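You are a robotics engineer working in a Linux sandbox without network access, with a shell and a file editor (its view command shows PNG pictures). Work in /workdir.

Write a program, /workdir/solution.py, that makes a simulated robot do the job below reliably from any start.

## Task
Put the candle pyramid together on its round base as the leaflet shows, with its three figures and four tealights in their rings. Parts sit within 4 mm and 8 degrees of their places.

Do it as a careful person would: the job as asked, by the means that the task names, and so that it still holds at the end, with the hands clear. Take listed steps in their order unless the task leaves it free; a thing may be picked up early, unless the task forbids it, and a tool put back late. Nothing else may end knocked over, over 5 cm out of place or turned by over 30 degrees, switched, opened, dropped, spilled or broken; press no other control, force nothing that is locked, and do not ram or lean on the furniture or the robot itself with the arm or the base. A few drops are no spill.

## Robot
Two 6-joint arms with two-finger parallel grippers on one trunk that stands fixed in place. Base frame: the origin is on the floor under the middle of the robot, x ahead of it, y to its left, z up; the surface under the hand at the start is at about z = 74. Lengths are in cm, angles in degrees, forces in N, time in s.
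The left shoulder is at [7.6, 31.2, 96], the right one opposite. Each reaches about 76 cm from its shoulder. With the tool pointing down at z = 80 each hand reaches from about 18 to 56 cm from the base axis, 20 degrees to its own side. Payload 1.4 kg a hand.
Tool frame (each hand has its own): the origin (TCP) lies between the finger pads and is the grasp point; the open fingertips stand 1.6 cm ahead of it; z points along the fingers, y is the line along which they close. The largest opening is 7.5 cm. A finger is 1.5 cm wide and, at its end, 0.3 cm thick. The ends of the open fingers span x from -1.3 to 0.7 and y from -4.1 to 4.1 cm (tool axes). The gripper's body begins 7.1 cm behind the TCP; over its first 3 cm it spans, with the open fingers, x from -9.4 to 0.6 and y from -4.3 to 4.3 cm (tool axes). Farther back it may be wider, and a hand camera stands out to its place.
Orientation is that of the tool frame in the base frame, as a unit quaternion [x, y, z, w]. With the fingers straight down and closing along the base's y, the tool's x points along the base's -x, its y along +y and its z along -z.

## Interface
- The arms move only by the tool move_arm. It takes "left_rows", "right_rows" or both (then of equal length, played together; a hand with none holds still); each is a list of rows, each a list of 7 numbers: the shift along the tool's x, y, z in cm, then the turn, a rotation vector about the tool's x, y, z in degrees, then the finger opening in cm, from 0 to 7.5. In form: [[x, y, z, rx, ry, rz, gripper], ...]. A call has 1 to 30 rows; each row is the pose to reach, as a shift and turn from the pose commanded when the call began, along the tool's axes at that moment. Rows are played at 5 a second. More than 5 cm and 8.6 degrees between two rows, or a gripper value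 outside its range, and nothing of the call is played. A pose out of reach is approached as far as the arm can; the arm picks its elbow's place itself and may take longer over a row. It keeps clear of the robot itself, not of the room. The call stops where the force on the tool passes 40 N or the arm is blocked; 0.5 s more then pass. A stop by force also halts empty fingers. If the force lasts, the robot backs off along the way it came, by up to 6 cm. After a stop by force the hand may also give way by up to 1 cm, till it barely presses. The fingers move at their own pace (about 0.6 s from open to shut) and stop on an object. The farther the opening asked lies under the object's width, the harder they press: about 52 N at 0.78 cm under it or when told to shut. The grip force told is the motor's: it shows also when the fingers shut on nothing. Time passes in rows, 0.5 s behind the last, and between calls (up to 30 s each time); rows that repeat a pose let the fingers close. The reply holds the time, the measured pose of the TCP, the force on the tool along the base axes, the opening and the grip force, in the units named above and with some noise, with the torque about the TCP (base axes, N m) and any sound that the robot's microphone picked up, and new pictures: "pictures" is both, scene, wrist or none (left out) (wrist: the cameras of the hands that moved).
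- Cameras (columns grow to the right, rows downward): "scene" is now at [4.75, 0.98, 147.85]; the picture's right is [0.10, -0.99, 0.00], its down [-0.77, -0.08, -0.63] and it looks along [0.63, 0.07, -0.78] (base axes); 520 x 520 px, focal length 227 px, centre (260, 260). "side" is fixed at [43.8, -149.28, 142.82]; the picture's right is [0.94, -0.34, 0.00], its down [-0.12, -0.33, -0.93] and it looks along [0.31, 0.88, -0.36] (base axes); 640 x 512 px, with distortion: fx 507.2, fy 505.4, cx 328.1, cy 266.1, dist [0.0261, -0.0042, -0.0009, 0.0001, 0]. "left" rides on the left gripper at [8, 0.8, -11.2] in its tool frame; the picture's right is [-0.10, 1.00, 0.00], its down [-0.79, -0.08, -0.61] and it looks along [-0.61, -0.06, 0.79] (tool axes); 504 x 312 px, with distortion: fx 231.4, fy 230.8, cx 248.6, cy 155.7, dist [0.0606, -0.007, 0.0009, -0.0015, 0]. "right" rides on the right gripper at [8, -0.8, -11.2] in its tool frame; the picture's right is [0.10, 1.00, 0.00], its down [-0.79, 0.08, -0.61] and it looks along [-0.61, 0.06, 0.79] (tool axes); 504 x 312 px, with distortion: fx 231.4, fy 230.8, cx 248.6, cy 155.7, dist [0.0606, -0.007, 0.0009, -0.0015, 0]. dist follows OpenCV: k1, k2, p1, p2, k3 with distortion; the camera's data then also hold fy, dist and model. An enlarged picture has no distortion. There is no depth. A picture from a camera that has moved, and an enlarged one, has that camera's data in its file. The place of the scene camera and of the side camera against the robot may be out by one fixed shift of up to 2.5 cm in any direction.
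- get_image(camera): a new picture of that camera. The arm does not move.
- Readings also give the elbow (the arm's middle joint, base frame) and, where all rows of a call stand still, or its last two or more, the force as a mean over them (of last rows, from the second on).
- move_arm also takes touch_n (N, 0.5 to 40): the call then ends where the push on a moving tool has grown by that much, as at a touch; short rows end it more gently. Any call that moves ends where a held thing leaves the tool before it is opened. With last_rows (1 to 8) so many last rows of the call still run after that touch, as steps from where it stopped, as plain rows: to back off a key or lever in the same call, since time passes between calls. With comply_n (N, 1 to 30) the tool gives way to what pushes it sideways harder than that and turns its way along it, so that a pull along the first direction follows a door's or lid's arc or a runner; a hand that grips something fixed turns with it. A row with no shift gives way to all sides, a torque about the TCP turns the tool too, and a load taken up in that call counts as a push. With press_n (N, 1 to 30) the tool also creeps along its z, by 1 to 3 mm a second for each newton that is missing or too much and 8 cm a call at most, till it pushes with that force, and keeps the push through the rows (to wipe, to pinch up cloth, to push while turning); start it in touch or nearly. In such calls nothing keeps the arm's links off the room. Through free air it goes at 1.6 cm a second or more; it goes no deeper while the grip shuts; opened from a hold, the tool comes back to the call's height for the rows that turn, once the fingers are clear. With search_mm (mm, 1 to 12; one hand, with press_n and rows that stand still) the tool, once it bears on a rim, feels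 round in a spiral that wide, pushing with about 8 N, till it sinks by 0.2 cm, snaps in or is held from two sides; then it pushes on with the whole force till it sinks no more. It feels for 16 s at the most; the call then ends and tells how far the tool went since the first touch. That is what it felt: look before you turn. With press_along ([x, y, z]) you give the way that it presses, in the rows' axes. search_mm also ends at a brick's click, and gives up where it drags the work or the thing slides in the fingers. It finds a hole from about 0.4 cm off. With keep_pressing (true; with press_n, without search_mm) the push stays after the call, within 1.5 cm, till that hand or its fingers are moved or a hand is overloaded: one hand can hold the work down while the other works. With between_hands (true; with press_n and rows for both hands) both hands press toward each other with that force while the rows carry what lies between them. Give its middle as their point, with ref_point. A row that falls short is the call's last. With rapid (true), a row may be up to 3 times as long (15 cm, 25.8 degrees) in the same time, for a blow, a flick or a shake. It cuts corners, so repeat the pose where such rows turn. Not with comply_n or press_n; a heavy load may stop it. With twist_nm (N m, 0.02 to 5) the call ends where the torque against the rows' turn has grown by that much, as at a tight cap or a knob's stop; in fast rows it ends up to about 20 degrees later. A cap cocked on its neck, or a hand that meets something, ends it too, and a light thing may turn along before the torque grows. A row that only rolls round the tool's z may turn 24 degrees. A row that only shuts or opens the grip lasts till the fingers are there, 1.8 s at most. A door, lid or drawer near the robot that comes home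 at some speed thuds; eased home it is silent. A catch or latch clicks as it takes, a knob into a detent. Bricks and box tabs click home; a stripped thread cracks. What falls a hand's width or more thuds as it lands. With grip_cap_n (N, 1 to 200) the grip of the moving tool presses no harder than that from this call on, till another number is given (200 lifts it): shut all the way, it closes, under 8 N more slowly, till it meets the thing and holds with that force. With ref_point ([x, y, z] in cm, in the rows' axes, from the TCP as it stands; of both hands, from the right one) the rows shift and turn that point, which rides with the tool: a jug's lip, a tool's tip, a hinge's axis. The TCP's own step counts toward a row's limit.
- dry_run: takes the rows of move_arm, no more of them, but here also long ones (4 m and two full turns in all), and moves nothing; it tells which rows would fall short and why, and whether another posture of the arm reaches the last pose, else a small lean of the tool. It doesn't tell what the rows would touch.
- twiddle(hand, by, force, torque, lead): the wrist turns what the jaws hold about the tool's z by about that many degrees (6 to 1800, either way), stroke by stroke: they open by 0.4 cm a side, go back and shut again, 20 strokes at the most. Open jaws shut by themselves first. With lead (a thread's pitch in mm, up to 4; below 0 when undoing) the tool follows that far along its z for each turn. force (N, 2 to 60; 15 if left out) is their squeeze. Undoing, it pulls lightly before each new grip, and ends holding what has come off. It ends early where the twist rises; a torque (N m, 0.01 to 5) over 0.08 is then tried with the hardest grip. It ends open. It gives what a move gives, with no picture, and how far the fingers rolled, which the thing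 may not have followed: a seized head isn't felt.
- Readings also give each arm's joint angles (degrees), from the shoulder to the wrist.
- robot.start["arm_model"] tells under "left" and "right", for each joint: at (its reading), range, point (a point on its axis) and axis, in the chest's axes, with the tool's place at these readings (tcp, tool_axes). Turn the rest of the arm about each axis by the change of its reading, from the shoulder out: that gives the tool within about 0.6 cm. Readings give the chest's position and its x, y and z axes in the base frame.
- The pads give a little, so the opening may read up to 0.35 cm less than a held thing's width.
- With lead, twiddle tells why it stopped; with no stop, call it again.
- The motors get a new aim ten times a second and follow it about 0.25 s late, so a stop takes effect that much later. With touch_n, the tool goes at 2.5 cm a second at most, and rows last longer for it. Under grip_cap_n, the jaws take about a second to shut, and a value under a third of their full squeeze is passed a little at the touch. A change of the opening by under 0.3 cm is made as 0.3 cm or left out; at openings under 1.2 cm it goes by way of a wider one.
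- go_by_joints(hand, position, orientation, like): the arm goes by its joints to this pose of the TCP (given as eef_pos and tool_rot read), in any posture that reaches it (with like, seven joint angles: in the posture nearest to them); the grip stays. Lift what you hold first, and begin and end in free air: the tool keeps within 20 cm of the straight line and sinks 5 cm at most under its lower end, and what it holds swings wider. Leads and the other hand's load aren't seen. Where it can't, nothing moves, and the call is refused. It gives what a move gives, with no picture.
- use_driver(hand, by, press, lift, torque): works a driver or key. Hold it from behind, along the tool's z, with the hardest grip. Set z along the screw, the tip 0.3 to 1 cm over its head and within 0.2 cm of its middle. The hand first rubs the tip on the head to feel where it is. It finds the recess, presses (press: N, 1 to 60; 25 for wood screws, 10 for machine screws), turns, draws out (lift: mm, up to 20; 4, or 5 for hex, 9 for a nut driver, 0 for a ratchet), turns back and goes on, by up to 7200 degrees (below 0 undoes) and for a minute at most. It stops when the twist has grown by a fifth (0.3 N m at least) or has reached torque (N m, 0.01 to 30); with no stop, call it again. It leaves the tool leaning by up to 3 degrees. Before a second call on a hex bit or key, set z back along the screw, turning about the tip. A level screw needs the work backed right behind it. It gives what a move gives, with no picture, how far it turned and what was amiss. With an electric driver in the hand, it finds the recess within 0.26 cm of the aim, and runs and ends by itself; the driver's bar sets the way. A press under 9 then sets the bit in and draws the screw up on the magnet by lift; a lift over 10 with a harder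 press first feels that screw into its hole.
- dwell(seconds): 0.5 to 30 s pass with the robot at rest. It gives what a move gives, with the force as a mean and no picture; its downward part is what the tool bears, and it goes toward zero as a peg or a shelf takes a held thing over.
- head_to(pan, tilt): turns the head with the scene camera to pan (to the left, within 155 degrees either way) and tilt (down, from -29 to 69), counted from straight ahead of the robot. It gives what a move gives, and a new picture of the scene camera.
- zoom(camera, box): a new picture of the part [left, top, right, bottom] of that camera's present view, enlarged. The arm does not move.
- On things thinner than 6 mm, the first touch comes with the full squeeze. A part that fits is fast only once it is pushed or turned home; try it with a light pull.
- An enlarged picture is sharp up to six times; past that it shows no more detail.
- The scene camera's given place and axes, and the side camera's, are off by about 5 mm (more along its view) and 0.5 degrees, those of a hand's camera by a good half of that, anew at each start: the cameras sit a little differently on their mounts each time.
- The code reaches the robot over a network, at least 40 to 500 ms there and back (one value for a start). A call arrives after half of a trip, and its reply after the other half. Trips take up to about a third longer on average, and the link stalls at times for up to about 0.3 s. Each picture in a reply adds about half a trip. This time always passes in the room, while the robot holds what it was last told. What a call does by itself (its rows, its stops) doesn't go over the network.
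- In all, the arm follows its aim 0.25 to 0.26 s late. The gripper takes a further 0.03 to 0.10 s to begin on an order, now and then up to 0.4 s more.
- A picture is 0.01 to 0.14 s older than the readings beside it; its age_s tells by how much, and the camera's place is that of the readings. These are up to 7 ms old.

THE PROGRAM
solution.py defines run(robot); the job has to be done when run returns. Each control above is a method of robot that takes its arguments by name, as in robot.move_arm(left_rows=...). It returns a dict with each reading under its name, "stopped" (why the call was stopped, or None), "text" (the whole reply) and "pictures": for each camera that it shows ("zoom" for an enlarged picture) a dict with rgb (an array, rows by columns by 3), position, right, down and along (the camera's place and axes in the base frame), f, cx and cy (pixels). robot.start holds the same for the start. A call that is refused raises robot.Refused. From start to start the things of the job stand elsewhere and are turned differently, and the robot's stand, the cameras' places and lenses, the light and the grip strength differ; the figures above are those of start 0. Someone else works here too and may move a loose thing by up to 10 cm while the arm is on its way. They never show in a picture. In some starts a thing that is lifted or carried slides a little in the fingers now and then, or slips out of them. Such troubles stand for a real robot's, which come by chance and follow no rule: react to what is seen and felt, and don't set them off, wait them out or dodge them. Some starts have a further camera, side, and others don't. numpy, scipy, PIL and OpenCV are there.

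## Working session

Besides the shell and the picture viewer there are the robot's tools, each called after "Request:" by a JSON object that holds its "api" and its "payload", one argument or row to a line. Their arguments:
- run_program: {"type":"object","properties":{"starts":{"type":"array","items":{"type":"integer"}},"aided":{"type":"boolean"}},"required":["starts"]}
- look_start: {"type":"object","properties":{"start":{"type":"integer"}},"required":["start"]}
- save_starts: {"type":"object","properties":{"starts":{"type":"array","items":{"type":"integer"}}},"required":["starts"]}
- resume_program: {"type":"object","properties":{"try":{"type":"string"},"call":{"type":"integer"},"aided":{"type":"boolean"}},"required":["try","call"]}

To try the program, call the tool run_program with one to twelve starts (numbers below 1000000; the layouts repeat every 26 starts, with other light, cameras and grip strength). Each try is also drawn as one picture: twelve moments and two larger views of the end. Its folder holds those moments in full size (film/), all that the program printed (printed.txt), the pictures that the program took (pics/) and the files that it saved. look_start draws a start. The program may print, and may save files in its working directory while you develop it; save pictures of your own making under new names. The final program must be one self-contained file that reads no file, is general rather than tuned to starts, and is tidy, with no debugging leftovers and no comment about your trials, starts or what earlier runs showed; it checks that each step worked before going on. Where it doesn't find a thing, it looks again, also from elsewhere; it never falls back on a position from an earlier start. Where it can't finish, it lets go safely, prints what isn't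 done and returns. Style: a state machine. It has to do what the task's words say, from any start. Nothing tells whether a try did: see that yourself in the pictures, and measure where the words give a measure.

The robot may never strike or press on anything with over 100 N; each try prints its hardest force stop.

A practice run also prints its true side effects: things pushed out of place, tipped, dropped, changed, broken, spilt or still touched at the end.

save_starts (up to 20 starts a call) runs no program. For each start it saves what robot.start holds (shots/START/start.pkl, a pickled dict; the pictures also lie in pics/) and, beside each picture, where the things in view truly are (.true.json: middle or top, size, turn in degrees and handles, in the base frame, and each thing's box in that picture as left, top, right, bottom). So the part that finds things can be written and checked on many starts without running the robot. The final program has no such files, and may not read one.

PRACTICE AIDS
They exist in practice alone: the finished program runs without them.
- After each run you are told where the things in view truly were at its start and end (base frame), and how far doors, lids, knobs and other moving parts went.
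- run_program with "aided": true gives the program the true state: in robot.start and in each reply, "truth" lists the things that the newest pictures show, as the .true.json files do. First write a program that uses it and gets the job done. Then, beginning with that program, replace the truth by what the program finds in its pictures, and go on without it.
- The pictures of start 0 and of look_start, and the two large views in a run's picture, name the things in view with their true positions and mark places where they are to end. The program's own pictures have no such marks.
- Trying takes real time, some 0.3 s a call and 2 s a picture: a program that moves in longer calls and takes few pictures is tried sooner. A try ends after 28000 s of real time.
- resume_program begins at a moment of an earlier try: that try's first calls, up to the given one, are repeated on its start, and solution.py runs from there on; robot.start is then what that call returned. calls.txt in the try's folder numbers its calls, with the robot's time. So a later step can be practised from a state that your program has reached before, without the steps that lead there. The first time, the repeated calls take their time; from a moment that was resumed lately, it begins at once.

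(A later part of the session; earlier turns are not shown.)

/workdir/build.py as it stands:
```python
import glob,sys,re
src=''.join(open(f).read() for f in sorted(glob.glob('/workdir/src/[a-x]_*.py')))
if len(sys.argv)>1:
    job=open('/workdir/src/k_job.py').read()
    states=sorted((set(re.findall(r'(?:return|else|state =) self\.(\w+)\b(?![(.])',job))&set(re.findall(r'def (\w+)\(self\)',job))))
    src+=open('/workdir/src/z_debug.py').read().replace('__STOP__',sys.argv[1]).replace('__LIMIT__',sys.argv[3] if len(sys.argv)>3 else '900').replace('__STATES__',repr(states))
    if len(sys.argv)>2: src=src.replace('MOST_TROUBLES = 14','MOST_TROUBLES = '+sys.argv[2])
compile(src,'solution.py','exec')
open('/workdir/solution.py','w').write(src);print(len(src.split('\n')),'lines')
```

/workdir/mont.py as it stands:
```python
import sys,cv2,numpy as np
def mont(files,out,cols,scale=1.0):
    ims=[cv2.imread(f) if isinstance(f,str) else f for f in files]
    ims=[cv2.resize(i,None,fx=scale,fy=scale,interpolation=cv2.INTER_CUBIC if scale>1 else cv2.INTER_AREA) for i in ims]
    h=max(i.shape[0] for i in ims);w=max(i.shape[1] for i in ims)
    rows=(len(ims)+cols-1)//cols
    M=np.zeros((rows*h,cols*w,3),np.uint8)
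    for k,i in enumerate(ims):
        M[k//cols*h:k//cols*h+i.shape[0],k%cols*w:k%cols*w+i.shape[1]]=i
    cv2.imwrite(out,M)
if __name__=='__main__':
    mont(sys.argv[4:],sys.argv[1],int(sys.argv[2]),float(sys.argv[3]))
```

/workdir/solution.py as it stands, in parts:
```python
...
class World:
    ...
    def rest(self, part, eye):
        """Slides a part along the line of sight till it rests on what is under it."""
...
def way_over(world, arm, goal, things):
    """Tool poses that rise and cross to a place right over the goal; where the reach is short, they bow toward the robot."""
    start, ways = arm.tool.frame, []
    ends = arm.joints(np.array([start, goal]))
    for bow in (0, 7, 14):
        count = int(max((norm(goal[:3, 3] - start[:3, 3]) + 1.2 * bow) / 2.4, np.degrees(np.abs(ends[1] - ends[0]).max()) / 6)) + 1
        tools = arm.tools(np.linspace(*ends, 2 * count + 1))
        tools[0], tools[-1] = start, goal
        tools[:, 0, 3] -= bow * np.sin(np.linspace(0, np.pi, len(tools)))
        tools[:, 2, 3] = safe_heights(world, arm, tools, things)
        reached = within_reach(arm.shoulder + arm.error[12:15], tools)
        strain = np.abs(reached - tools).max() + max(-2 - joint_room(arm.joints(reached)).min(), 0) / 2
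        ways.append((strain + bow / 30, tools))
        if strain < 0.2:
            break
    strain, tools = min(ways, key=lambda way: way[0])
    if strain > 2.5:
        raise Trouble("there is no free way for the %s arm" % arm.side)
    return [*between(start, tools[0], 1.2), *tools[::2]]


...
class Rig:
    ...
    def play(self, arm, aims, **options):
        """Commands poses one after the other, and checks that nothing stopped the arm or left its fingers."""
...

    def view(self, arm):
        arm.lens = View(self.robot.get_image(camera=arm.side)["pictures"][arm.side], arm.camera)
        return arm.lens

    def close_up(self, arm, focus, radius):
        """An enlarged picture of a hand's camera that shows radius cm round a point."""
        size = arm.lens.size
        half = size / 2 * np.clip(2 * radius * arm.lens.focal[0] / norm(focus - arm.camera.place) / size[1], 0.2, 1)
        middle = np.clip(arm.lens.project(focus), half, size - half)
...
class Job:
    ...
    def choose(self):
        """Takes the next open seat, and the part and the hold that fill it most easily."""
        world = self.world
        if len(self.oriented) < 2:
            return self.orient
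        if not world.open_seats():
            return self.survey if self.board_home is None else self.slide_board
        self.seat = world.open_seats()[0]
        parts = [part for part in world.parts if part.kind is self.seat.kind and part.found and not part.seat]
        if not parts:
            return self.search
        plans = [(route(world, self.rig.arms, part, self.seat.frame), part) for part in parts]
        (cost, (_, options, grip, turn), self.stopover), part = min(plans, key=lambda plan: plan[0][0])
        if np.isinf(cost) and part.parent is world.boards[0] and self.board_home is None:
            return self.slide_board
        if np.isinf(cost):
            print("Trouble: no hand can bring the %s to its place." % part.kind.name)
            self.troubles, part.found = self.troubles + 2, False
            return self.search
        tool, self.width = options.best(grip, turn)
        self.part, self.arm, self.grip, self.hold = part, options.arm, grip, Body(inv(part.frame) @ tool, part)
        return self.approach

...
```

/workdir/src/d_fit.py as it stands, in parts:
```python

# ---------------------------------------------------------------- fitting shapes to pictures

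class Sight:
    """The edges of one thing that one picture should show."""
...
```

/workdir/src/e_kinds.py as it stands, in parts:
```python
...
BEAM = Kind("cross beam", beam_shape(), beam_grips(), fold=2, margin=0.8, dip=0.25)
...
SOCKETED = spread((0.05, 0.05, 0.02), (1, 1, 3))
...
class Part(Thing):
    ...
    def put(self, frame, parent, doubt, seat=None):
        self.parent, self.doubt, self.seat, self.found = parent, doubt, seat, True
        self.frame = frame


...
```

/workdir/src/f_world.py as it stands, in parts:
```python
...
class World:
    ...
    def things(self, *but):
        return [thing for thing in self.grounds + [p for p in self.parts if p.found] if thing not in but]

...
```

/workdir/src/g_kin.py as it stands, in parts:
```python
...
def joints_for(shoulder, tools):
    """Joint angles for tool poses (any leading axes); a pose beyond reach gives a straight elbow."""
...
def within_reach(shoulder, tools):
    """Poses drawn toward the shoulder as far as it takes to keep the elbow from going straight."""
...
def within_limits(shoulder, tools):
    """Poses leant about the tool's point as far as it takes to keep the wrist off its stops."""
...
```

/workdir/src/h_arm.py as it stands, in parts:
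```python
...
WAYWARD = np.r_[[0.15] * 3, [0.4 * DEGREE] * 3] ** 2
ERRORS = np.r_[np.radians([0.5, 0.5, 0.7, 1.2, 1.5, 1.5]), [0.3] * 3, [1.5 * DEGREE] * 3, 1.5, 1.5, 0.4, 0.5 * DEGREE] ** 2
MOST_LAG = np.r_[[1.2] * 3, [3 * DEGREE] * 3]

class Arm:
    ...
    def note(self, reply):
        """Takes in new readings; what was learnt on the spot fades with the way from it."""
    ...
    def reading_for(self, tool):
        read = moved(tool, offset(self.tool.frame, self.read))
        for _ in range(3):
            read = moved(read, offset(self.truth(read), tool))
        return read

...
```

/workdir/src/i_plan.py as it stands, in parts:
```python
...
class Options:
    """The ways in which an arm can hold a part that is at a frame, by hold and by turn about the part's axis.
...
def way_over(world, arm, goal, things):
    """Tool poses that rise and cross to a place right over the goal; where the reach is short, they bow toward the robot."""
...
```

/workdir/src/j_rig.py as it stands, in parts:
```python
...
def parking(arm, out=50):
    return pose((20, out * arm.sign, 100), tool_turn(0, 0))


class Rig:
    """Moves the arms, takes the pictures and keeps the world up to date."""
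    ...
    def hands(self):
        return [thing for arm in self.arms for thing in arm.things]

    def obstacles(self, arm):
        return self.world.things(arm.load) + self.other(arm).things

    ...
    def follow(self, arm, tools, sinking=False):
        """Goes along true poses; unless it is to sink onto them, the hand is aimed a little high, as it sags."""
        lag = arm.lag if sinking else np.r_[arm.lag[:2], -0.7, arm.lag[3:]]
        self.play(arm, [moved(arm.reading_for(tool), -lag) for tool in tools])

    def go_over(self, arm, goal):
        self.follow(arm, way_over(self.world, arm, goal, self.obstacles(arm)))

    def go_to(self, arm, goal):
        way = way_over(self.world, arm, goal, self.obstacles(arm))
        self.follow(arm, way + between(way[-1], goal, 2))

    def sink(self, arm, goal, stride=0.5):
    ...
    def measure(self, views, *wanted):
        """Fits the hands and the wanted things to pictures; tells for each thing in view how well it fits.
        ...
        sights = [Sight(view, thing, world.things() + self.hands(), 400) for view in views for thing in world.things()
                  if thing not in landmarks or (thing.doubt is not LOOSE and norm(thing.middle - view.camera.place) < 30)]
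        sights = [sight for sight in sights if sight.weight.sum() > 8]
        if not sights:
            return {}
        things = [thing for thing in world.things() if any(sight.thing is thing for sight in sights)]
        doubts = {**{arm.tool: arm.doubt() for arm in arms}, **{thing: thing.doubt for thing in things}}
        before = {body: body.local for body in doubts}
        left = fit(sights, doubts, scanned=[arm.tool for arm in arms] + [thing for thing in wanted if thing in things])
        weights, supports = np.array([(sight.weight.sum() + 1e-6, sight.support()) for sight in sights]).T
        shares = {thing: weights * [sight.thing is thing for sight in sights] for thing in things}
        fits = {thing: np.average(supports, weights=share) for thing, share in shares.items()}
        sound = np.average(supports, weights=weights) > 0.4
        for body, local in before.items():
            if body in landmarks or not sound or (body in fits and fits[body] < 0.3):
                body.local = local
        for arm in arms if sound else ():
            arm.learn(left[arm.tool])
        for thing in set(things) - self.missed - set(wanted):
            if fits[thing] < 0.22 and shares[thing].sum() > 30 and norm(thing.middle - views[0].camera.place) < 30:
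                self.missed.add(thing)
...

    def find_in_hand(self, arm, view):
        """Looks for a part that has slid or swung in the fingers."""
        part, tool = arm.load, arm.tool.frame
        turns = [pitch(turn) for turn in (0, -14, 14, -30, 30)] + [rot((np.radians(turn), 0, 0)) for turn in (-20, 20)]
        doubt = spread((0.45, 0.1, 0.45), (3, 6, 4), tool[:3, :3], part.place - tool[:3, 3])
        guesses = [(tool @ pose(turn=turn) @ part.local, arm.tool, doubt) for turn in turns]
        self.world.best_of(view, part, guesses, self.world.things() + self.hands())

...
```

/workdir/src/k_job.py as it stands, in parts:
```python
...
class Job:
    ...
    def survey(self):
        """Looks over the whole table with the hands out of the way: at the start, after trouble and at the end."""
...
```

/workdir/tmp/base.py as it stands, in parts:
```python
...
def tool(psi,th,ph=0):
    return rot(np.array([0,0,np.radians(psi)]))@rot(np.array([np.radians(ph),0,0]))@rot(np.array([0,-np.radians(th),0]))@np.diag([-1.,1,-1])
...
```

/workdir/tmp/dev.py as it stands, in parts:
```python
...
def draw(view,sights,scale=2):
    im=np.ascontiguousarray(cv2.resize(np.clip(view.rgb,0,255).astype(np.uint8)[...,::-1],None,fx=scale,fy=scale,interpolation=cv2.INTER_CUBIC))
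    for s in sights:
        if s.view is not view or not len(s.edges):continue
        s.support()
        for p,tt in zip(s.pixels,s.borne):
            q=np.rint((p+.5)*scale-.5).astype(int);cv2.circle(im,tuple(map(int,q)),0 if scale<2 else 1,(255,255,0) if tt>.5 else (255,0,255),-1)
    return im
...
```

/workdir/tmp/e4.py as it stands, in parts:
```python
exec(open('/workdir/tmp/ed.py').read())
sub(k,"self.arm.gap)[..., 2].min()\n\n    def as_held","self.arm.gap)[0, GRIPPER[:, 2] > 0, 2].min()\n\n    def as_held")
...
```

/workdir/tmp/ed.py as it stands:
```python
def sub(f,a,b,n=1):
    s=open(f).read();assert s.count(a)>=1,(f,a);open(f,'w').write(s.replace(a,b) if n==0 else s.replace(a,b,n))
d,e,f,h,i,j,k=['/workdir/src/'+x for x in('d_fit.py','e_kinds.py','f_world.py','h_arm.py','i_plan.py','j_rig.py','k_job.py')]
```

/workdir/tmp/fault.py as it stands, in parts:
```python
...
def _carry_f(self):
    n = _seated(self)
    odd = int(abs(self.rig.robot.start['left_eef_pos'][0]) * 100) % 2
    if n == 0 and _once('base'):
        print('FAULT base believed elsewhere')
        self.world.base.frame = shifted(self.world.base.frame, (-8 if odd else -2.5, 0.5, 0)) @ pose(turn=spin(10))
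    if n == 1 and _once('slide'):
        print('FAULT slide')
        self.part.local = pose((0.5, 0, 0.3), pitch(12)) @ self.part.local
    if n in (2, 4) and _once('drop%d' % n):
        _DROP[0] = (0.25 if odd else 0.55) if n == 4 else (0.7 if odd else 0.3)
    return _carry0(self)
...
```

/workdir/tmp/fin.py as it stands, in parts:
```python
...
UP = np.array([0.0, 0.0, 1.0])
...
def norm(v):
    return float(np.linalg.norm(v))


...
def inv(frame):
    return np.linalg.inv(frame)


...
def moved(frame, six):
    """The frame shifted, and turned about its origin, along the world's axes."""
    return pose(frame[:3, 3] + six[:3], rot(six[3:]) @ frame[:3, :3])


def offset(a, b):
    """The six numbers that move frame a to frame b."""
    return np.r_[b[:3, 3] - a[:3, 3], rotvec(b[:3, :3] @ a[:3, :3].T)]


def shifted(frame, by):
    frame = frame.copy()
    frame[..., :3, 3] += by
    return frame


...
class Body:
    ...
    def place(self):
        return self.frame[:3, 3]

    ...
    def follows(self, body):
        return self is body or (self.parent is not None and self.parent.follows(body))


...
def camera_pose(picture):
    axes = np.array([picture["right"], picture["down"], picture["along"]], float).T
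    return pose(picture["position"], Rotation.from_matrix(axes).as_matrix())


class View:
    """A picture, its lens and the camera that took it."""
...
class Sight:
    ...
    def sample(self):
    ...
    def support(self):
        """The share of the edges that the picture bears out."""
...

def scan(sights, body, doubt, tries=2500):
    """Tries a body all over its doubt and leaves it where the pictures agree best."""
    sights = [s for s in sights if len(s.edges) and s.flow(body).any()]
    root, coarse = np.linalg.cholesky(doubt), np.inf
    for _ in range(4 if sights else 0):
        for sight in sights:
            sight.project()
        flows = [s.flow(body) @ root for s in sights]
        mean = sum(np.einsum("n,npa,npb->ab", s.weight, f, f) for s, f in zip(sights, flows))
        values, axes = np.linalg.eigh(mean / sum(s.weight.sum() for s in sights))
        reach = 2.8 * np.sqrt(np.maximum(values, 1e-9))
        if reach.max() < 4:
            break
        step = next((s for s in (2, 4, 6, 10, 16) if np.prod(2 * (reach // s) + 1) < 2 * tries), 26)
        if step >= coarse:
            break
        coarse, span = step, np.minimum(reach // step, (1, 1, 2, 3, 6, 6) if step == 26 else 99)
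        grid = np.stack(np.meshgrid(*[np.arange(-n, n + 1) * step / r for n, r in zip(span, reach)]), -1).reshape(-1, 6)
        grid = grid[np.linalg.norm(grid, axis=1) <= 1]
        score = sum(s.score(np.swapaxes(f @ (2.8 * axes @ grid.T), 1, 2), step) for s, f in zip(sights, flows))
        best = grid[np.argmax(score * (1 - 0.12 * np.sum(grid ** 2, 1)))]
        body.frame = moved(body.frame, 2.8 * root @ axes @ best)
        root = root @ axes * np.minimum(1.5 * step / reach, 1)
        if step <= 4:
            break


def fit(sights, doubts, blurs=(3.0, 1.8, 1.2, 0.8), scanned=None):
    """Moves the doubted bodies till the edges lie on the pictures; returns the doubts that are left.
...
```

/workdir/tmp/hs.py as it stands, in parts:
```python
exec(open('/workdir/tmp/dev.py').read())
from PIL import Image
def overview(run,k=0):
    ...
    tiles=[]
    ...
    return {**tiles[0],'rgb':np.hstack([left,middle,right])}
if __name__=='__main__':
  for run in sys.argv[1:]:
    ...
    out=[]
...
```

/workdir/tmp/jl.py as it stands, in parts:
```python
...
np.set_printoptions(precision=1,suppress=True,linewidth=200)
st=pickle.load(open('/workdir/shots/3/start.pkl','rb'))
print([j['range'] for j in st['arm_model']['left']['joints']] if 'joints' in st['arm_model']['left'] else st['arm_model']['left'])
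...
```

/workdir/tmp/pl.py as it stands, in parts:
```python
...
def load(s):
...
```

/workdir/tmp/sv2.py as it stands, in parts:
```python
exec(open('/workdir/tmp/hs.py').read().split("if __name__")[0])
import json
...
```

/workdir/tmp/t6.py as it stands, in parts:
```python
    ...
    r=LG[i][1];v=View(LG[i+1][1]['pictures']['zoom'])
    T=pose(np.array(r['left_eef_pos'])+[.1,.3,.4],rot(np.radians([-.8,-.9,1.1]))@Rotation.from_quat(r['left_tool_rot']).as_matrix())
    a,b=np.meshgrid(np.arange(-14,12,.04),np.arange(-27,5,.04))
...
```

View /workdir/tmp/a.png

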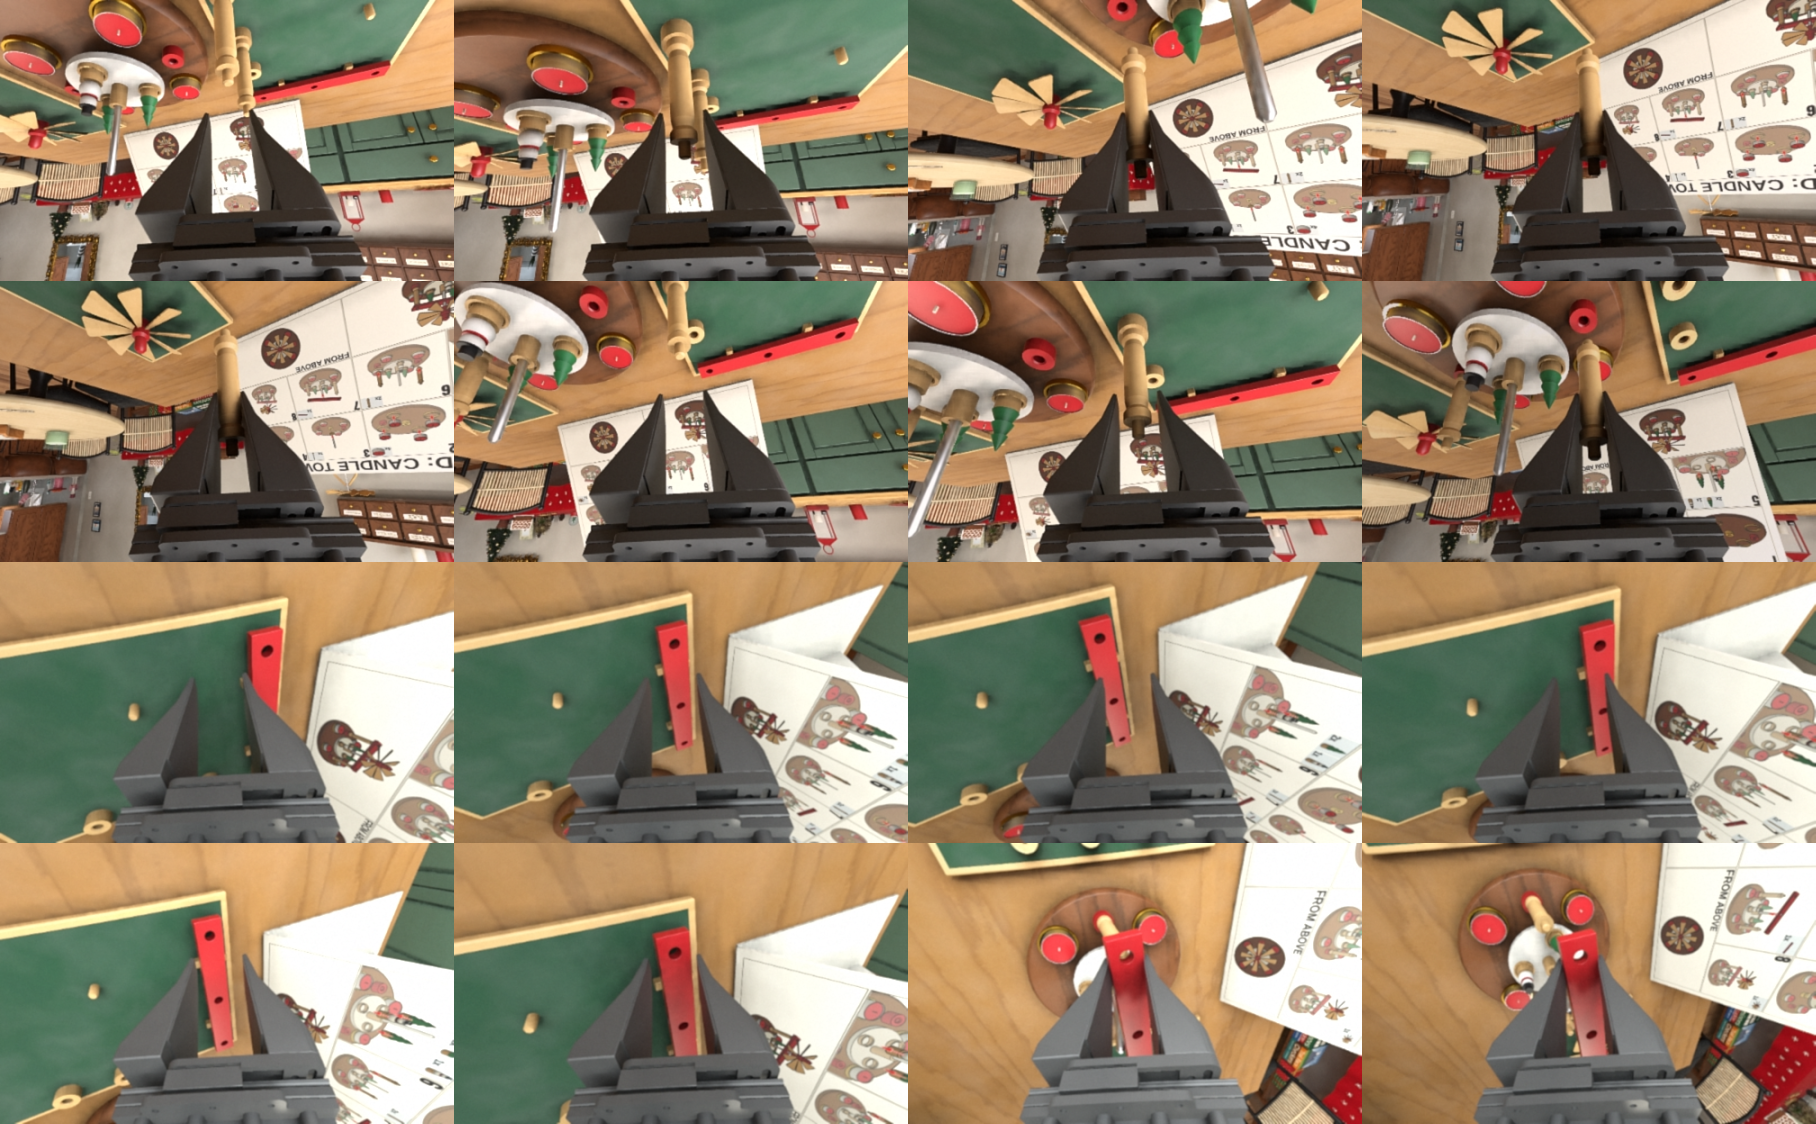

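```bash
cd /workdir && cat > tmp/rl.py <<'E'
exec(open('/workdir/tmp/hs.py').read().split("if __name__")[0])
st=pickle.load(open('/workdir/shots/3/start.pkl','rb'))
class F: start=st
def setup(run,true):
    rig=Rig(F);w=rig.world;w.survey(overview(run),[])
    for seat in w.seats[:11]:
        p=next(p for p in w.parts if p.kind is seat.kind and not p.seat);p.put(seat.frame,seat.parent,SOCKETED,seat)
    a=rig.arms[0];a.camera.local=inv(a.read)@camera_pose(st['pictures']['left']);a.error[12:14]=w.base.place[:2]-true
    rig.arms[1].tool.local=parking(rig.arms[1])
    return rig,w,a
def look(rig,a,run,n,gap=3.36):
    j=json.load(open(f'{run}/pics/{n}_left.json'));j['rgb']=np.array(Image.open(f'{run}/pics/{n}_left.png').convert('RGB'))
    T=camera_pose(j)@inv(a.camera.local)
    a.note({'left_eef_pos':T[:3,3],'left_tool_rot':Rotation.from_matrix(T[:3,:3]).as_quat(),'left_finger_gap':gap,'left_joint angles':[0]*7})
    return View(j,a.camera)
if __name__=='__main__':
    run=sys.argv[1];rig,w,a=setup(run,eval(sys.argv[2]));ims=[];beam=w.parts[4]
    print(beam.parent is w.boards[0],beam.local[:3,3],w.boards[0].place,w.base.place)
    for n in eval(sys.argv[3]):
        v=look(rig,a,run,n);t=time.time()
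        try:f=rig.measure([v],beam)
        except Trouble as e:f={};print(e)
        d=offset(a.read,a.tool.frame)
        print(n,{getattr(getattr(t,'kind',0),'name','g'):round(x,2) for t,x in f.items()},d[:3],np.degrees(d[3:]),beam.local[:3,3],round(time.time()-t,1),flush=True)
        ims.append(draw(v,[Sight(v,t,w.things()+rig.hands(),400) for t in (beam,w.boards[0])],1))
    cv2.imwrite(sys.argv[4],np.hstack(ims))
E
(OMP_NUM_THREADS=1 timeout 60 python tmp/rl.py runs/025_start86 "(52.5,2.6)" "(630,638,645,709)" tmp/b1.png > tmp/o1 2>&1 & OMP_NUM_THREADS=1 timeout 60 python tmp/rl.py runs/025_start84 "(53.1,3.2)" "(499,501,511,520)" tmp/b2.png > tmp/o2 2>&1; wait); cat tmp/o1 tmp/o2; python mont.py tmp/a.png 1 1 tmp/b1.png tmp/b2.png; sed -n 1,72p src/d_fit.py
```

```text
True [11.81  0.03  1.8 ] [54.17 27.59 74.  ] [51.91  4.3  74.  ]
630 {'g': np.float64(0.49), 'cross beam': np.float64(0.3)} [3.07 0.52 1.21] [-0.36 -0.42 -2.87] [11.81  0.03  1.8 ] 0.1
638 {'g': np.float64(0.47), 'cross beam': np.float64(0.39)} [3.07 0.56 1.37] [-0.44 -1.25 -3.04] [12.05  0.29  1.8 ] 0.1
645 {'g': np.float64(0.57), 'cross beam': np.float64(0.56)} [2.94 0.64 1.44] [ 0.16 -1.31 -3.01] [12.26  0.15  1.8 ] 0.1
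709 {'g': np.float64(0.38), 'cross beam': np.float64(0.42)} [3.17 0.45 1.6 ] [-0.15 -1.75 -3.15] [11.44  0.34  1.8 ] 0.1
True [11.8   0.03  1.8 ] [54.58 25.84 74.  ] [53.3   1.73 74.  ]
499 {'g': np.float64(0.8), 'cross beam': np.float64(0.9)} [ 1.01 -1.08  2.56] [-3.77 -6.21  2.71] [11.81 -0.02  1.8 ] 0.1
something on the table has been moved
501 {} [ 1.1  -1.09  2.58] [-3.84 -6.23  2.55] [11.81 -0.02  1.8 ] 0.1
511 {'g': np.float64(0.77), 'cross beam': np.float64(0.89)} [ 0.84 -0.74  2.28] [-2.56 -4.63  2.29] [12.2  -0.17  1.81] 0.1
520 {'g': np.float64(0.58), 'cross beam': np.float64(0.61)} [ 0.6  -0.8   2.08] [-2.6  -4.98  1.92] [12.8  -0.25  1.81] 0.1


# ---------------------------------------------------------------- fitting shapes to pictures

class Sight:
    """The edges of one thing that one picture should show."""

    def __init__(self, view, thing, others=(), most=700):
        self.view, self.thing, self.others, self.most = view, thing, others, most
        self.sample()

    def sample(self):
        frame, eye = self.thing.frame, self.view.camera.place
        edges = self.thing.shape.edges(apply(inv(frame), eye))
        self.whole = edges[:, 10].sum()
        edges = edges[self.view.shows(apply(frame, edges[:, :3]))]
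        self.every = 1 + len(edges) // self.most
        edges = edges[::self.every]
        for thing in {self.thing, *self.others}:
            into = inv(thing.frame)
            edges = edges[~thing.shape.hides(apply(into, eye), apply(into @ frame, edges[:, :3]))]
        self.edges, self.cue = edges, edges[:, 9].astype(int)
        self.share = self.every * edges[:, 10].sum() / self.whole
        self.project()

    def project(self):
        frame = self.thing.frame
        self.points = apply(frame, self.edges[:, :3])
        self.pixels = self.view.project(self.points)
        self.slope = np.stack([self.view.project(self.points + 0.01 * e) - self.pixels for e in np.eye(3)], -1) / 0.01
        along, inward = (np.einsum("npk,nk->np", self.slope, self.edges[:, k:k + 3] @ frame[:3, :3].T) for k in (3, 6))
        self.normal = unit(along[:, ::-1] * (1, -1))
        self.normal *= np.where(np.sum(self.normal * inward, 1) > 0, -1, 1)[:, None]
        apart = np.linalg.norm(along, axis=1) * self.thing.shape.grain * self.every
        self.weight = self.edges[:, 10] * np.clip(apart / 2, 0.05, 1)

    def flow(self, body):
        """How the pixels move when a body is moved."""
        sign = int(self.thing.follows(body)) - int(self.view.camera.follows(body))
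        return sign * np.concatenate([self.slope, np.cross((self.points - body.place)[:, None], self.slope)], -1)

    def search(self, reach):
        """Place and strength of the colour edges that cross each point's normal within reach pixels."""
        steps = np.arange(-int(reach) - 3, int(reach) + 4, dtype=float)
        line = self.pixels[:, None] + steps[:, None] * self.normal[:, None]
        sideways = self.normal[:, None, ::-1] * (1, -1)
        colour = sum(self.view.colours(line + k * sideways) for k in (-1, 0, 1)) / 3
        slope = np.linalg.norm(colour[:, 2:] - colour[:, :-2], axis=2)
        before, here, after = slope[:, :-2], slope[:, 1:-1], slope[:, 2:]
        peak = (here >= before) & (here > after)
        places = steps[2:-2] + np.where(peak, 0.5 * (before - after) / np.minimum(before + after - 2 * here, -1e-6), 0)
        logs = np.log(colour + 12)
        change = logs[:, :-4] - logs[:, 4:]
        size, told = np.linalg.norm(change, axis=2), np.einsum("nkc,nc->nk", change, CUES[self.cue])
        size = np.where(CUES[self.cue].any(1)[:, None], np.maximum(told, 0.3 * np.minimum(size, 0.5)), np.minimum(size, 0.6))
        tinted = likeness(logs[:, :-4], TINTS[self.cue][:, None])
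        return places, peak * tinted * size ** 2 / (size ** 2 + 0.2 ** 2) * self.view.inside(line[:, 2:-2], 1)

    def support(self):
        """The share of the edges that the picture bears out."""
        if not len(self.edges):
            return 0.0
        self.project()
        places, strength = self.search(4)
        blur = max(1.0, 0.025 * np.median(np.linalg.norm(self.slope[:, 0], axis=1)))
        self.borne = np.minimum(np.max(strength * np.exp(-0.5 * (places / blur) ** 2), 1) / 0.4, 1)
        return float(self.weight @ self.borne / (self.weight.sum() + 3))

    def score(self, shifts, step):
        """The coarse evidence for each of many sets of pixel shifts (points by sets by 2)."""
        spots = np.rint(self.pixels[:, None] + shifts).astype(np.int32)
        columns, rows = np.clip(spots[..., 0], 0, self.view.size[0] - 1), np.clip(spots[..., 1], 0, self.view.size[1] - 1)
```

View /workdir/tmp/a.png

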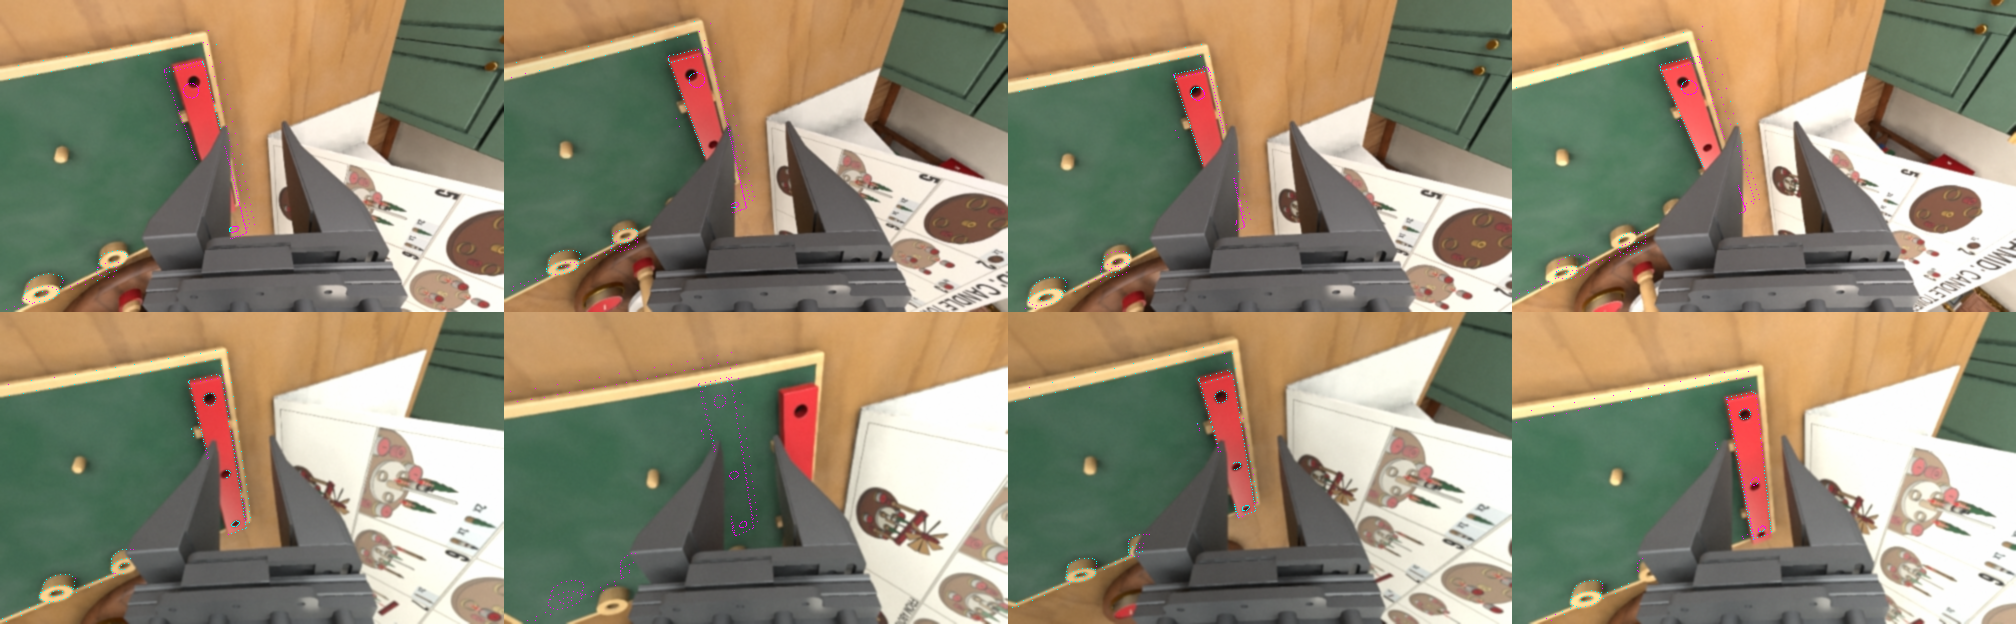

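```bash
cd /workdir && cat > tmp/e5.py <<'E'
exec(open('/workdir/tmp/ed.py').read())
sub(j,'''        left = fit(sights, doubts, scanned=[arm.tool for arm in arms] + [thing for thing in wanted if thing in things])
        weights,''','''        left = fit(sights, doubts, scanned=[arm.tool for arm in arms] + [thing for thing in wanted if thing in things])
        if len(views) == 1 and agreement(sights) < 0.62:
            left = self.relocate(arms[0], sights, doubts, before) or left
        weights,''')
sub(j,'''    def find_in_hand(self, arm, view):''','''    def relocate(self, arm, sights, doubts, before):
        """Looks for a hand far outside its doubt; where that fits much better, returns the doubts that are left."""
        best = agreement(sights) + 0.15, {body: body.local for body in doubts}, None
        wide = {**doubts, arm.tool: doubts[arm.tool] + np.diag(ASTRAY * WAYWARD)}
        fixed = [sight for sight in sights if not sight.thing.follows(arm.tool)]
        for start in np.vstack([np.zeros(6), 1.5 * np.eye(6)[:3], -1.5 * np.eye(6)[:3]]) if fixed else ():
            for body, local in before.items():
                body.local = local
            arm.tool.frame = moved(arm.tool.frame, start)
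            for _ in range(2):
                fit(fixed, {arm.tool: wide[arm.tool]}, (8, 5, 3, 1.8))
            left = fit(sights, wide, scanned=[body for body in doubts if body is not arm.tool and body.parent is arm.tool])
            if agreement(sights) > max(best[0], 0.62) and norm(arm.tool.place - before[arm.tool][:3, 3]) < 5:
                best = agreement(sights), {body: body.local for body in doubts}, left
        for body, local in best[1].items():
            body.local = local
        for sight in sights:
            sight.sample()
        if best[2]:
            arm.covariance[16:, 16:] += np.diag(ASTRAY * WAYWARD)
            arm.covariance[:12, :12] += np.diag(ERRORS[:12])
        return best[2]

    def find_in_hand(self, arm, view):''')
sub(j,"sound = np.average(supports, weights=weights) > 0.4","sound = agreement(sights) > 0.4")
sub(d,'''def scan(sights,''','''def agreement(sights):
    """The share of all their edges that the pictures bear out."""
    return np.average([sight.support() for sight in sights], weights=[sight.weight.sum() + 1e-6 for sight in sights])


def scan(sights,''')
sub(h,"MOST_LAG =","ASTRAY = 40  # how much more wayward a hand is taken to be when its picture does not fit\nMOST_LAG =")
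sub(j,'''        self.follow(arm, way_over(self.world, arm, goal, self.obstacles(arm)))
''','''        way = way_over(self.world, arm, goal, self.obstacles(arm))
        self.follow(arm, way + 2 * way[-1:])
''')
E
python tmp/e5.py && python build.py; (OMP_NUM_THREADS=1 timeout 60 python tmp/rl.py runs/025_start86 "(52.5,2.6)" "(630,638,645,709)" tmp/b1.png > tmp/o1 2>&1 & OMP_NUM_THREADS=1 timeout 60 python tmp/rl.py runs/025_start84 "(53.1,3.2)" "(499,501,511,520)" tmp/b2.png > tmp/o2 2>&1; wait); cat tmp/o1 tmp/o2; python mont.py tmp/a.png 1 1 tmp/b1.png tmp/b2.png; grep -h -o '"age_s": [0-9.]*' runs/025_start84/pics/50[19]_left.json runs/025_start86/pics/63[08]_left.json
```

```text
1927 lines
True [11.81  0.03  1.8 ] [54.17 27.59 74.  ] [51.91  4.3  74.  ]
630 {'g': np.float64(0.49), 'cross beam': np.float64(0.3)} [3.07 0.52 1.21] [-0.36 -0.42 -2.87] [11.64  0.2   1.8 ] 0.7
638 {'g': np.float64(0.84), 'cross beam': np.float64(0.85)} [1.17 1.8  5.66] [  0.07 -12.42  -0.63] [11.86 -0.01  1.8 ] 0.8
645 {'g': np.float64(0.84), 'cross beam': np.float64(0.88)} [1.17 1.47 4.94] [  0.58 -11.05  -1.39] [12.17 -0.14  1.8 ] 0.1
709 {'g': np.float64(0.87), 'cross beam': np.float64(0.96)} [1.97 1.9  6.83] [  0.21 -14.45  -0.7 ] [11.84 -0.01  1.8 ] 0.8
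True [11.8   0.03  1.8 ] [54.58 25.84 74.  ] [53.3   1.73 74.  ]
499 {'g': np.float64(0.8), 'cross beam': np.float64(0.9)} [ 1.01 -1.08  2.56] [-3.77 -6.21  2.71] [11.81 -0.02  1.8 ] 0.1
something on the table has been moved
501 {} [ 1.1  -1.09  2.58] [-3.84 -6.23  2.55] [11.81 -0.02  1.8 ] 0.5
511 {'g': np.float64(0.77), 'cross beam': np.float64(0.89)} [ 0.84 -0.74  2.28] [-2.56 -4.63  2.29] [12.2  -0.17  1.81] 0.1
520 {'g': np.float64(0.89), 'cross beam': np.float64(0.95)} [-0.04 -0.9   0.43] [-4.25 -2.83  2.61] [11.93 -0.02  1.81] 0.6
"age_s": 0.128
"age_s": 0.117
"age_s": 0.026
"age_s": 0.047
```

View /workdir/tmp/a.png

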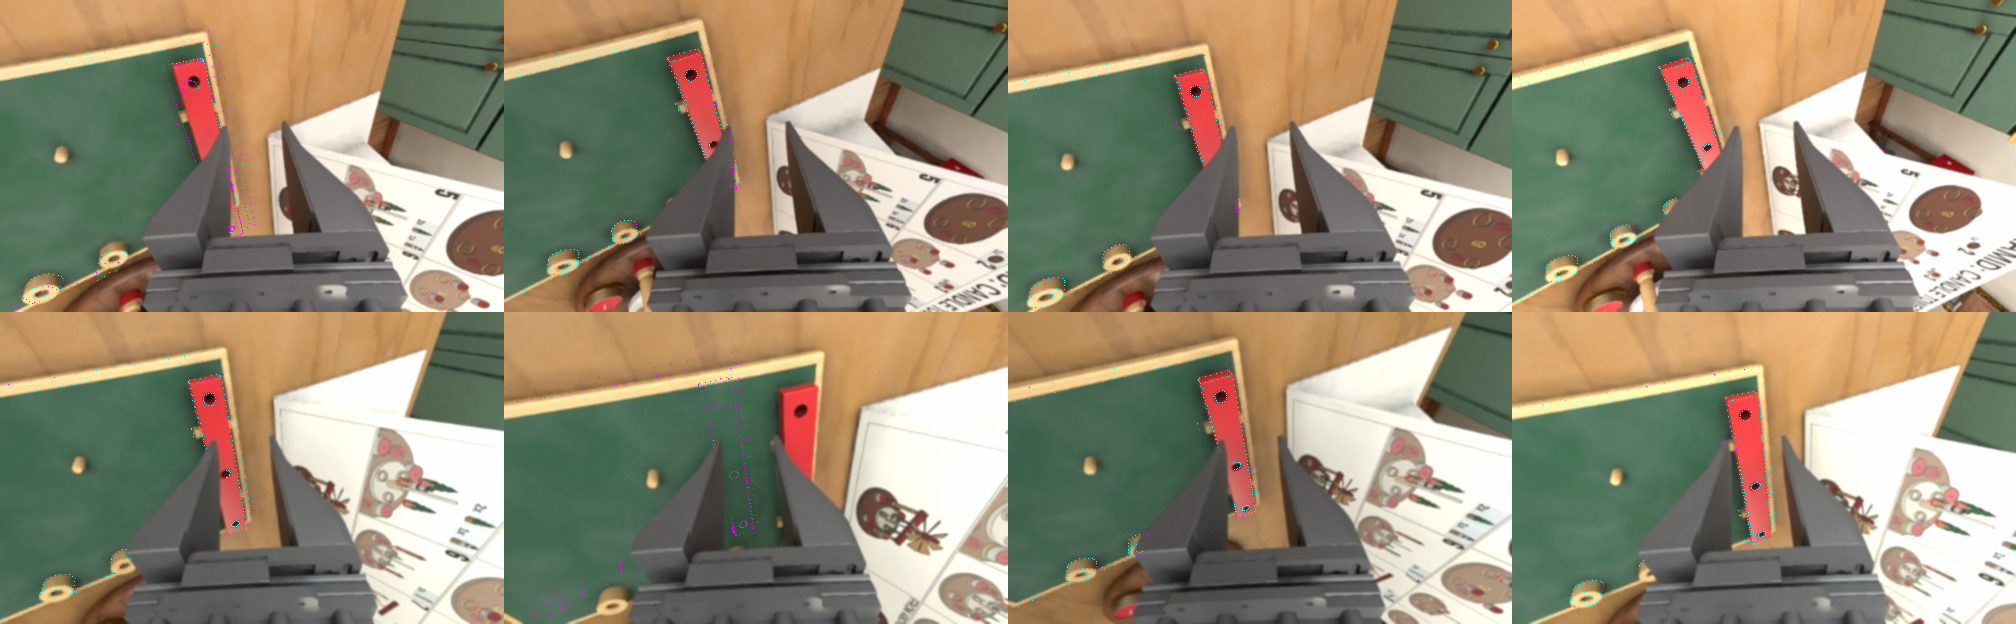

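```bash
cd /workdir && cp src/j_rig.py tmp/j_reloc.py && cat > tmp/js.py <<'E'
exec(open('/workdir/tmp/rl.py').read().split("if __name__")[0])
np.set_printoptions(precision=1)
run='runs/025_start86';rig,w,a=setup(run,(52.5,2.6));beam=w.parts[4]
for e in (0,-1.0):
  a.error[12]+=e
  T=parking(a);a.note({'left_eef_pos':T[:3,3],'left_tool_rot':Rotation.from_matrix(T[:3,:3]).as_quat(),'left_finger_gap':3.4,'left_joint angles':[0]*7});a.aim=T;a.opening=3.4
  o=Options(w,a,beam,beam.frame,BEAM.holds);print(o.least.ravel());tool,_=o.best(8,0)
  way=way_over(w,a,shifted(tool,2.5*UP),rig.obstacles(a))
  aims=np.array([moved(a.reading_for(t),np.r_[0,0,.7,0,0,0]) for t in way]);r=within_reach(a.shoulder,aims);l=within_limits(a.shoulder,r)
  for x,y in list(zip(r,l))[-9:]:print(y[:3,3],y[0,2].round(2),np.degrees(joints_for(a.shoulder,x)),np.degrees(joints_for(a.shoulder,y))[1:4])
E
OMP_NUM_THREADS=1 timeout 60 python tmp/js.py; grep -n "" runs/025_start86/calls.txt | sed -n '585,604p' | tr '\n' ';'
```

```text
585:585 1048.3 s move_arm;586:586 1048.4 s get_image;587:587 1054.9 s move_arm;588:588 1056.0 s head_to;589:589 1056.2 s zoom;590:590 1056.4 s zoom;591:591 1056.5 s zoom;592:592 1066.4 s move_arm;593:593 1066.5 s get_image;594:594 1072.9 s move_arm;595:595 1074.0 s head_to;596:596 1074.2 s zoom;597:597 1074.4 s zoom;598:598 1074.5 s zoom;599:599 1085.4 s move_arm;600:600 1085.5 s get_image;601:601 1092.1 s move_arm;602:602 1093.2 s head_to;603:603 1093.4 s zoom;604:604 1093.5 s zoom;Traceback (most recent call last):
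  File "/workdir/tmp/js.py", line 1, in <module>
    exec(open('/workdir/tmp/rl.py').read().split("if __name__")[0])
    ~~~~^^^^^^^^^^^^^^^^^^^^^^^^^^^^^^^^^^^^^^^^^^^^^^^^^^^^^^^^^^^
  File "<string>", line 1
    exec(open('/workdir/tmp/hs.py').read().split("
                                                 ^
SyntaxError: unterminated string literal (detected at line 1)
```

```bash
cd /workdir && sed -i '1s/.*/exec(open("\/workdir\/tmp\/rl.py").read().split("\\nif __name__")[0])/' tmp/js.py && OMP_NUM_THREADS=1 timeout 60 python tmp/js.py
```

```text
[inf inf inf inf 3.7 4.1 4.1 4.6 5.5 6.  6.  6.5]
[53.2 47.  90.8] 0.26 [14.8 41.5 65.7 57.1  0.3 74.4] [41.5 65.7 57.1]
[55.2 45.5 89.8] 0.28 [12.6 44.2 63.7 55.4  0.4 76.2] [44.2 63.7 55.4]
[57.2 43.9 88.7] 0.3 [10.5 46.9 61.8 53.6  0.4 78. ] [46.9 61.8 53.6]
[59.  42.2 87.6] 0.32 [ 8.3 49.6 59.8 51.8  0.4 79.8] [49.6 59.8 51.8]
[60.7 40.4 86.5] 0.34 [ 6.1 52.3 57.9 50.   0.4 81.6] [52.3 57.9 50. ]
[62.3 38.4 85.4] 0.35 [ 4.  55.  56.  48.2  0.5 83.4] [55.  56.  48.2]
[63.7 36.3 84.2] 0.37 [ 1.8 57.7 54.1 46.3  0.5 85.2] [57.7 54.1 46.3]
[65.  34.1 83. ] 0.39 [-0.4 60.3 52.3 44.5  0.5 87. ] [60.3 52.3 44.5]
[66.2 31.9 81.8] 0.41 [-2.6 62.9 50.5 42.6  0.5 88.8] [62.9 50.5 42.6]
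[inf inf inf inf inf inf inf inf 5.7 6.1 6.2 6.6]
[54.1 47.2 91.1] 0.26 [14.8 44.1 60.6 59.6  0.3 74.4] [44.1 60.6 59.6]
[56.2 45.8 90.1] 0.28 [12.7 47.  58.2 58.1  0.4 76.2] [47.  58.2 58.1]
[58.1 44.2 89. ] 0.3 [10.5 49.9 55.9 56.5  0.4 78. ] [49.9 55.9 56.5]
[60.  42.4 87.9] 0.32 [ 8.3 52.8 53.6 54.8  0.4 79.8] [52.8 53.6 54.8]
[61.7 40.5 86.7] 0.34 [ 6.2 55.6 51.4 53.2  0.4 81.6] [55.6 51.4 53.2]
[63.3 38.5 85.5] 0.35 [ 4.  58.5 49.1 51.6  0.4 83.4] [58.5 49.1 51.6]
[64.7 36.4 84.3] 0.37 [ 1.8 61.3 46.9 49.9  0.5 85.2] [61.3 46.9 49.9]
[66.  34.2 83.1] 0.39 [-0.3 64.1 44.8 48.2  0.5 87. ] [64.1 44.8 48.2]
[67.2 31.9 81.9] 0.41 [-2.5 66.9 42.7 46.4  0.5 88.8] [66.9 42.7 46.4]
```

```bash
cd /workdir && cat > tmp/e6.py <<'E'
import re
exec(open('/workdir/tmp/ed.py').read())
s=open(j).read()
a=s.index('    def relocate(');b=s.index('    def find_in_hand(');open(j,'w').write(s[:a]+s[b:])
sub(j,'''        if len(views) == 1 and agreement(sights) < 0.62:
            left = self.relocate(arms[0], sights, doubts, before) or left
''','')
sub(j,"sound = agreement(sights) > 0.4","sound = np.average(supports, weights=weights) > 0.4")
s=open(d).read()
a=s.index('def agreement(');b=s.index('def scan(');open(d,'w').write(s[:a]+s[b:])
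sub(h,"ASTRAY = 40  # how much more wayward a hand is taken to be when its picture does not fit\n","")
sub(j,'''        way = way_over(self.world, arm, goal, self.obstacles(arm))
        self.follow(arm, way + 2 * way[-1:])
''','''        self.follow(arm, way_over(self.world, arm, goal, self.obstacles(arm)))
''')
sub(j,'''    def view(self, arm):
''','''    def view(self, arm):
        """A picture of a hand's camera, taken once the soft arm has come to rest."""
        for _ in range(5):
            was = arm.read
            self.play(arm, [arm.aim])
            if norm(offset(was, arm.read) * (1, 1, 1, 20, 20, 20)) < 0.2:
                break
''')
sub(i,"        if strain < 0.2:\n","        if strain < 0.2 or norm(goal[:2, 3] - start[:2, 3]) < 4:\n")
sub(k,'''        if np.isinf(cost) and part.parent is world.boards[0] and self.board_home is None:
''','''        too_far = np.isinf(cost) or (part.kind is BEAM and sum(part.failures.values()) > 1)
        if too_far and part.parent is world.boards[0] and self.board_home is None:
''')
E
python tmp/e6.py && python build.py && diff old/final_v8.py solution.py; cat > tmp/js2.py <<'E'
exec(open("/workdir/tmp/rl.py").read().split("\nif __name__")[0])
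np.set_printoptions(precision=1)
run='runs/025_start86';rig,w,a=setup(run,(52.5,2.6));beam=w.parts[4]
a.error[3]=np.radians(-5)
for e in (0,-1.0):
  a.error[12]+=e
  T=parking(a);a.note({'left_eef_pos':T[:3,3],'left_tool_rot':Rotation.from_matrix(T[:3,:3]).as_quat(),'left_finger_gap':7.5,'left_joint angles':[0]*7});a.aim=T;a.opening=3.4
  o=Options(w,a,beam,beam.frame,BEAM.holds);print(o.least.ravel());tool,_=o.best(4,0)
  way=way_over(w,a,shifted(tool,2.5*UP),rig.obstacles(a))
  aims=np.array([moved(a.reading_for(t),np.r_[0,0,.7,0,0,0]) for t in way]);r=within_reach(a.shoulder,aims);l=within_limits(a.shoulder,r);print(len(way))
  for x,y in list(zip(r,l))[-4:]:print(y[:3,3],y[0,2].round(2),np.degrees(joints_for(a.shoulder,x)),np.degrees(joints_for(a.shoulder,y))[1:4])
E
OMP_NUM_THREADS=1 timeout 60 python tmp/js2.py
```

```text
1902 lines
1311c1311
<         if strain < 0.2:
---
>         if strain < 0.2 or norm(goal[:2, 3] - start[:2, 3]) < 4:
1466a1467,1472
>         """A picture of a hand's camera, taken once the soft arm has come to rest."""
>         for _ in range(5):
>             was = arm.read
>             self.play(arm, [arm.aim])
>             if norm(offset(was, arm.read) * (1, 1, 1, 20, 20, 20)) < 0.2:
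>                 break
1624c1630,1631
<         if np.isinf(cost) and part.parent is world.boards[0] and self.board_home is None:
---
>         too_far = np.isinf(cost) or (part.kind is BEAM and sum(part.failures.values()) > 1)
>         if too_far and part.parent is world.boards[0] and self.board_home is None:
[inf inf inf inf 3.7 4.1 4.1 4.6 5.5 6.  6.  6.5]
25
[60.8 38.3 85.4] 0.22 [ 4.  61.2 42.3 63.5  0.4 83.4] [61.2 42.3 63.5]
[62.1 36.3 84.1] 0.24 [ 1.8 64.1 39.8 62.4  0.4 85.2] [64.1 39.8 62.4]
[63.3 34.2 82.7] 0.25 [-0.4 67.1 37.3 61.3  0.4 87. ] [67.1 37.3 61.3]
[64.3 32.  81.4] 0.26 [-2.5 70.  34.9 60.1  0.4 88.8] [70.  34.9 60.1]
[inf inf inf inf inf inf inf inf 5.7 6.1 6.2 6.6]
25
[62.1 38.4 85.6] 0.22 [ 4.  69.5 25.5 72.   0.4 83.4] [69.5 25.5 72. ]
[63.2 36.3 84.2] 0.24 [ 1.8 71.5 24.9 69.9  0.4 85.2] [71.5 24.9 69.9]
[64.1 34.2 82.8] 0.25 [-0.3 73.6 24.2 67.9  0.4 87. ] [73.6 24.2 67.9]
[64.9 32.  81.4] 0.26 [-2.5 75.1 24.6 65.3  0.4 88.8] [75.1 24.6 65.3]
```

```bash
cd /workdir && cp solution.py old/final_v9.py && cp -r src old/src9 && python -c "import ast;ast.parse(open('solution.py').read())"
```

```text
(no output)
```

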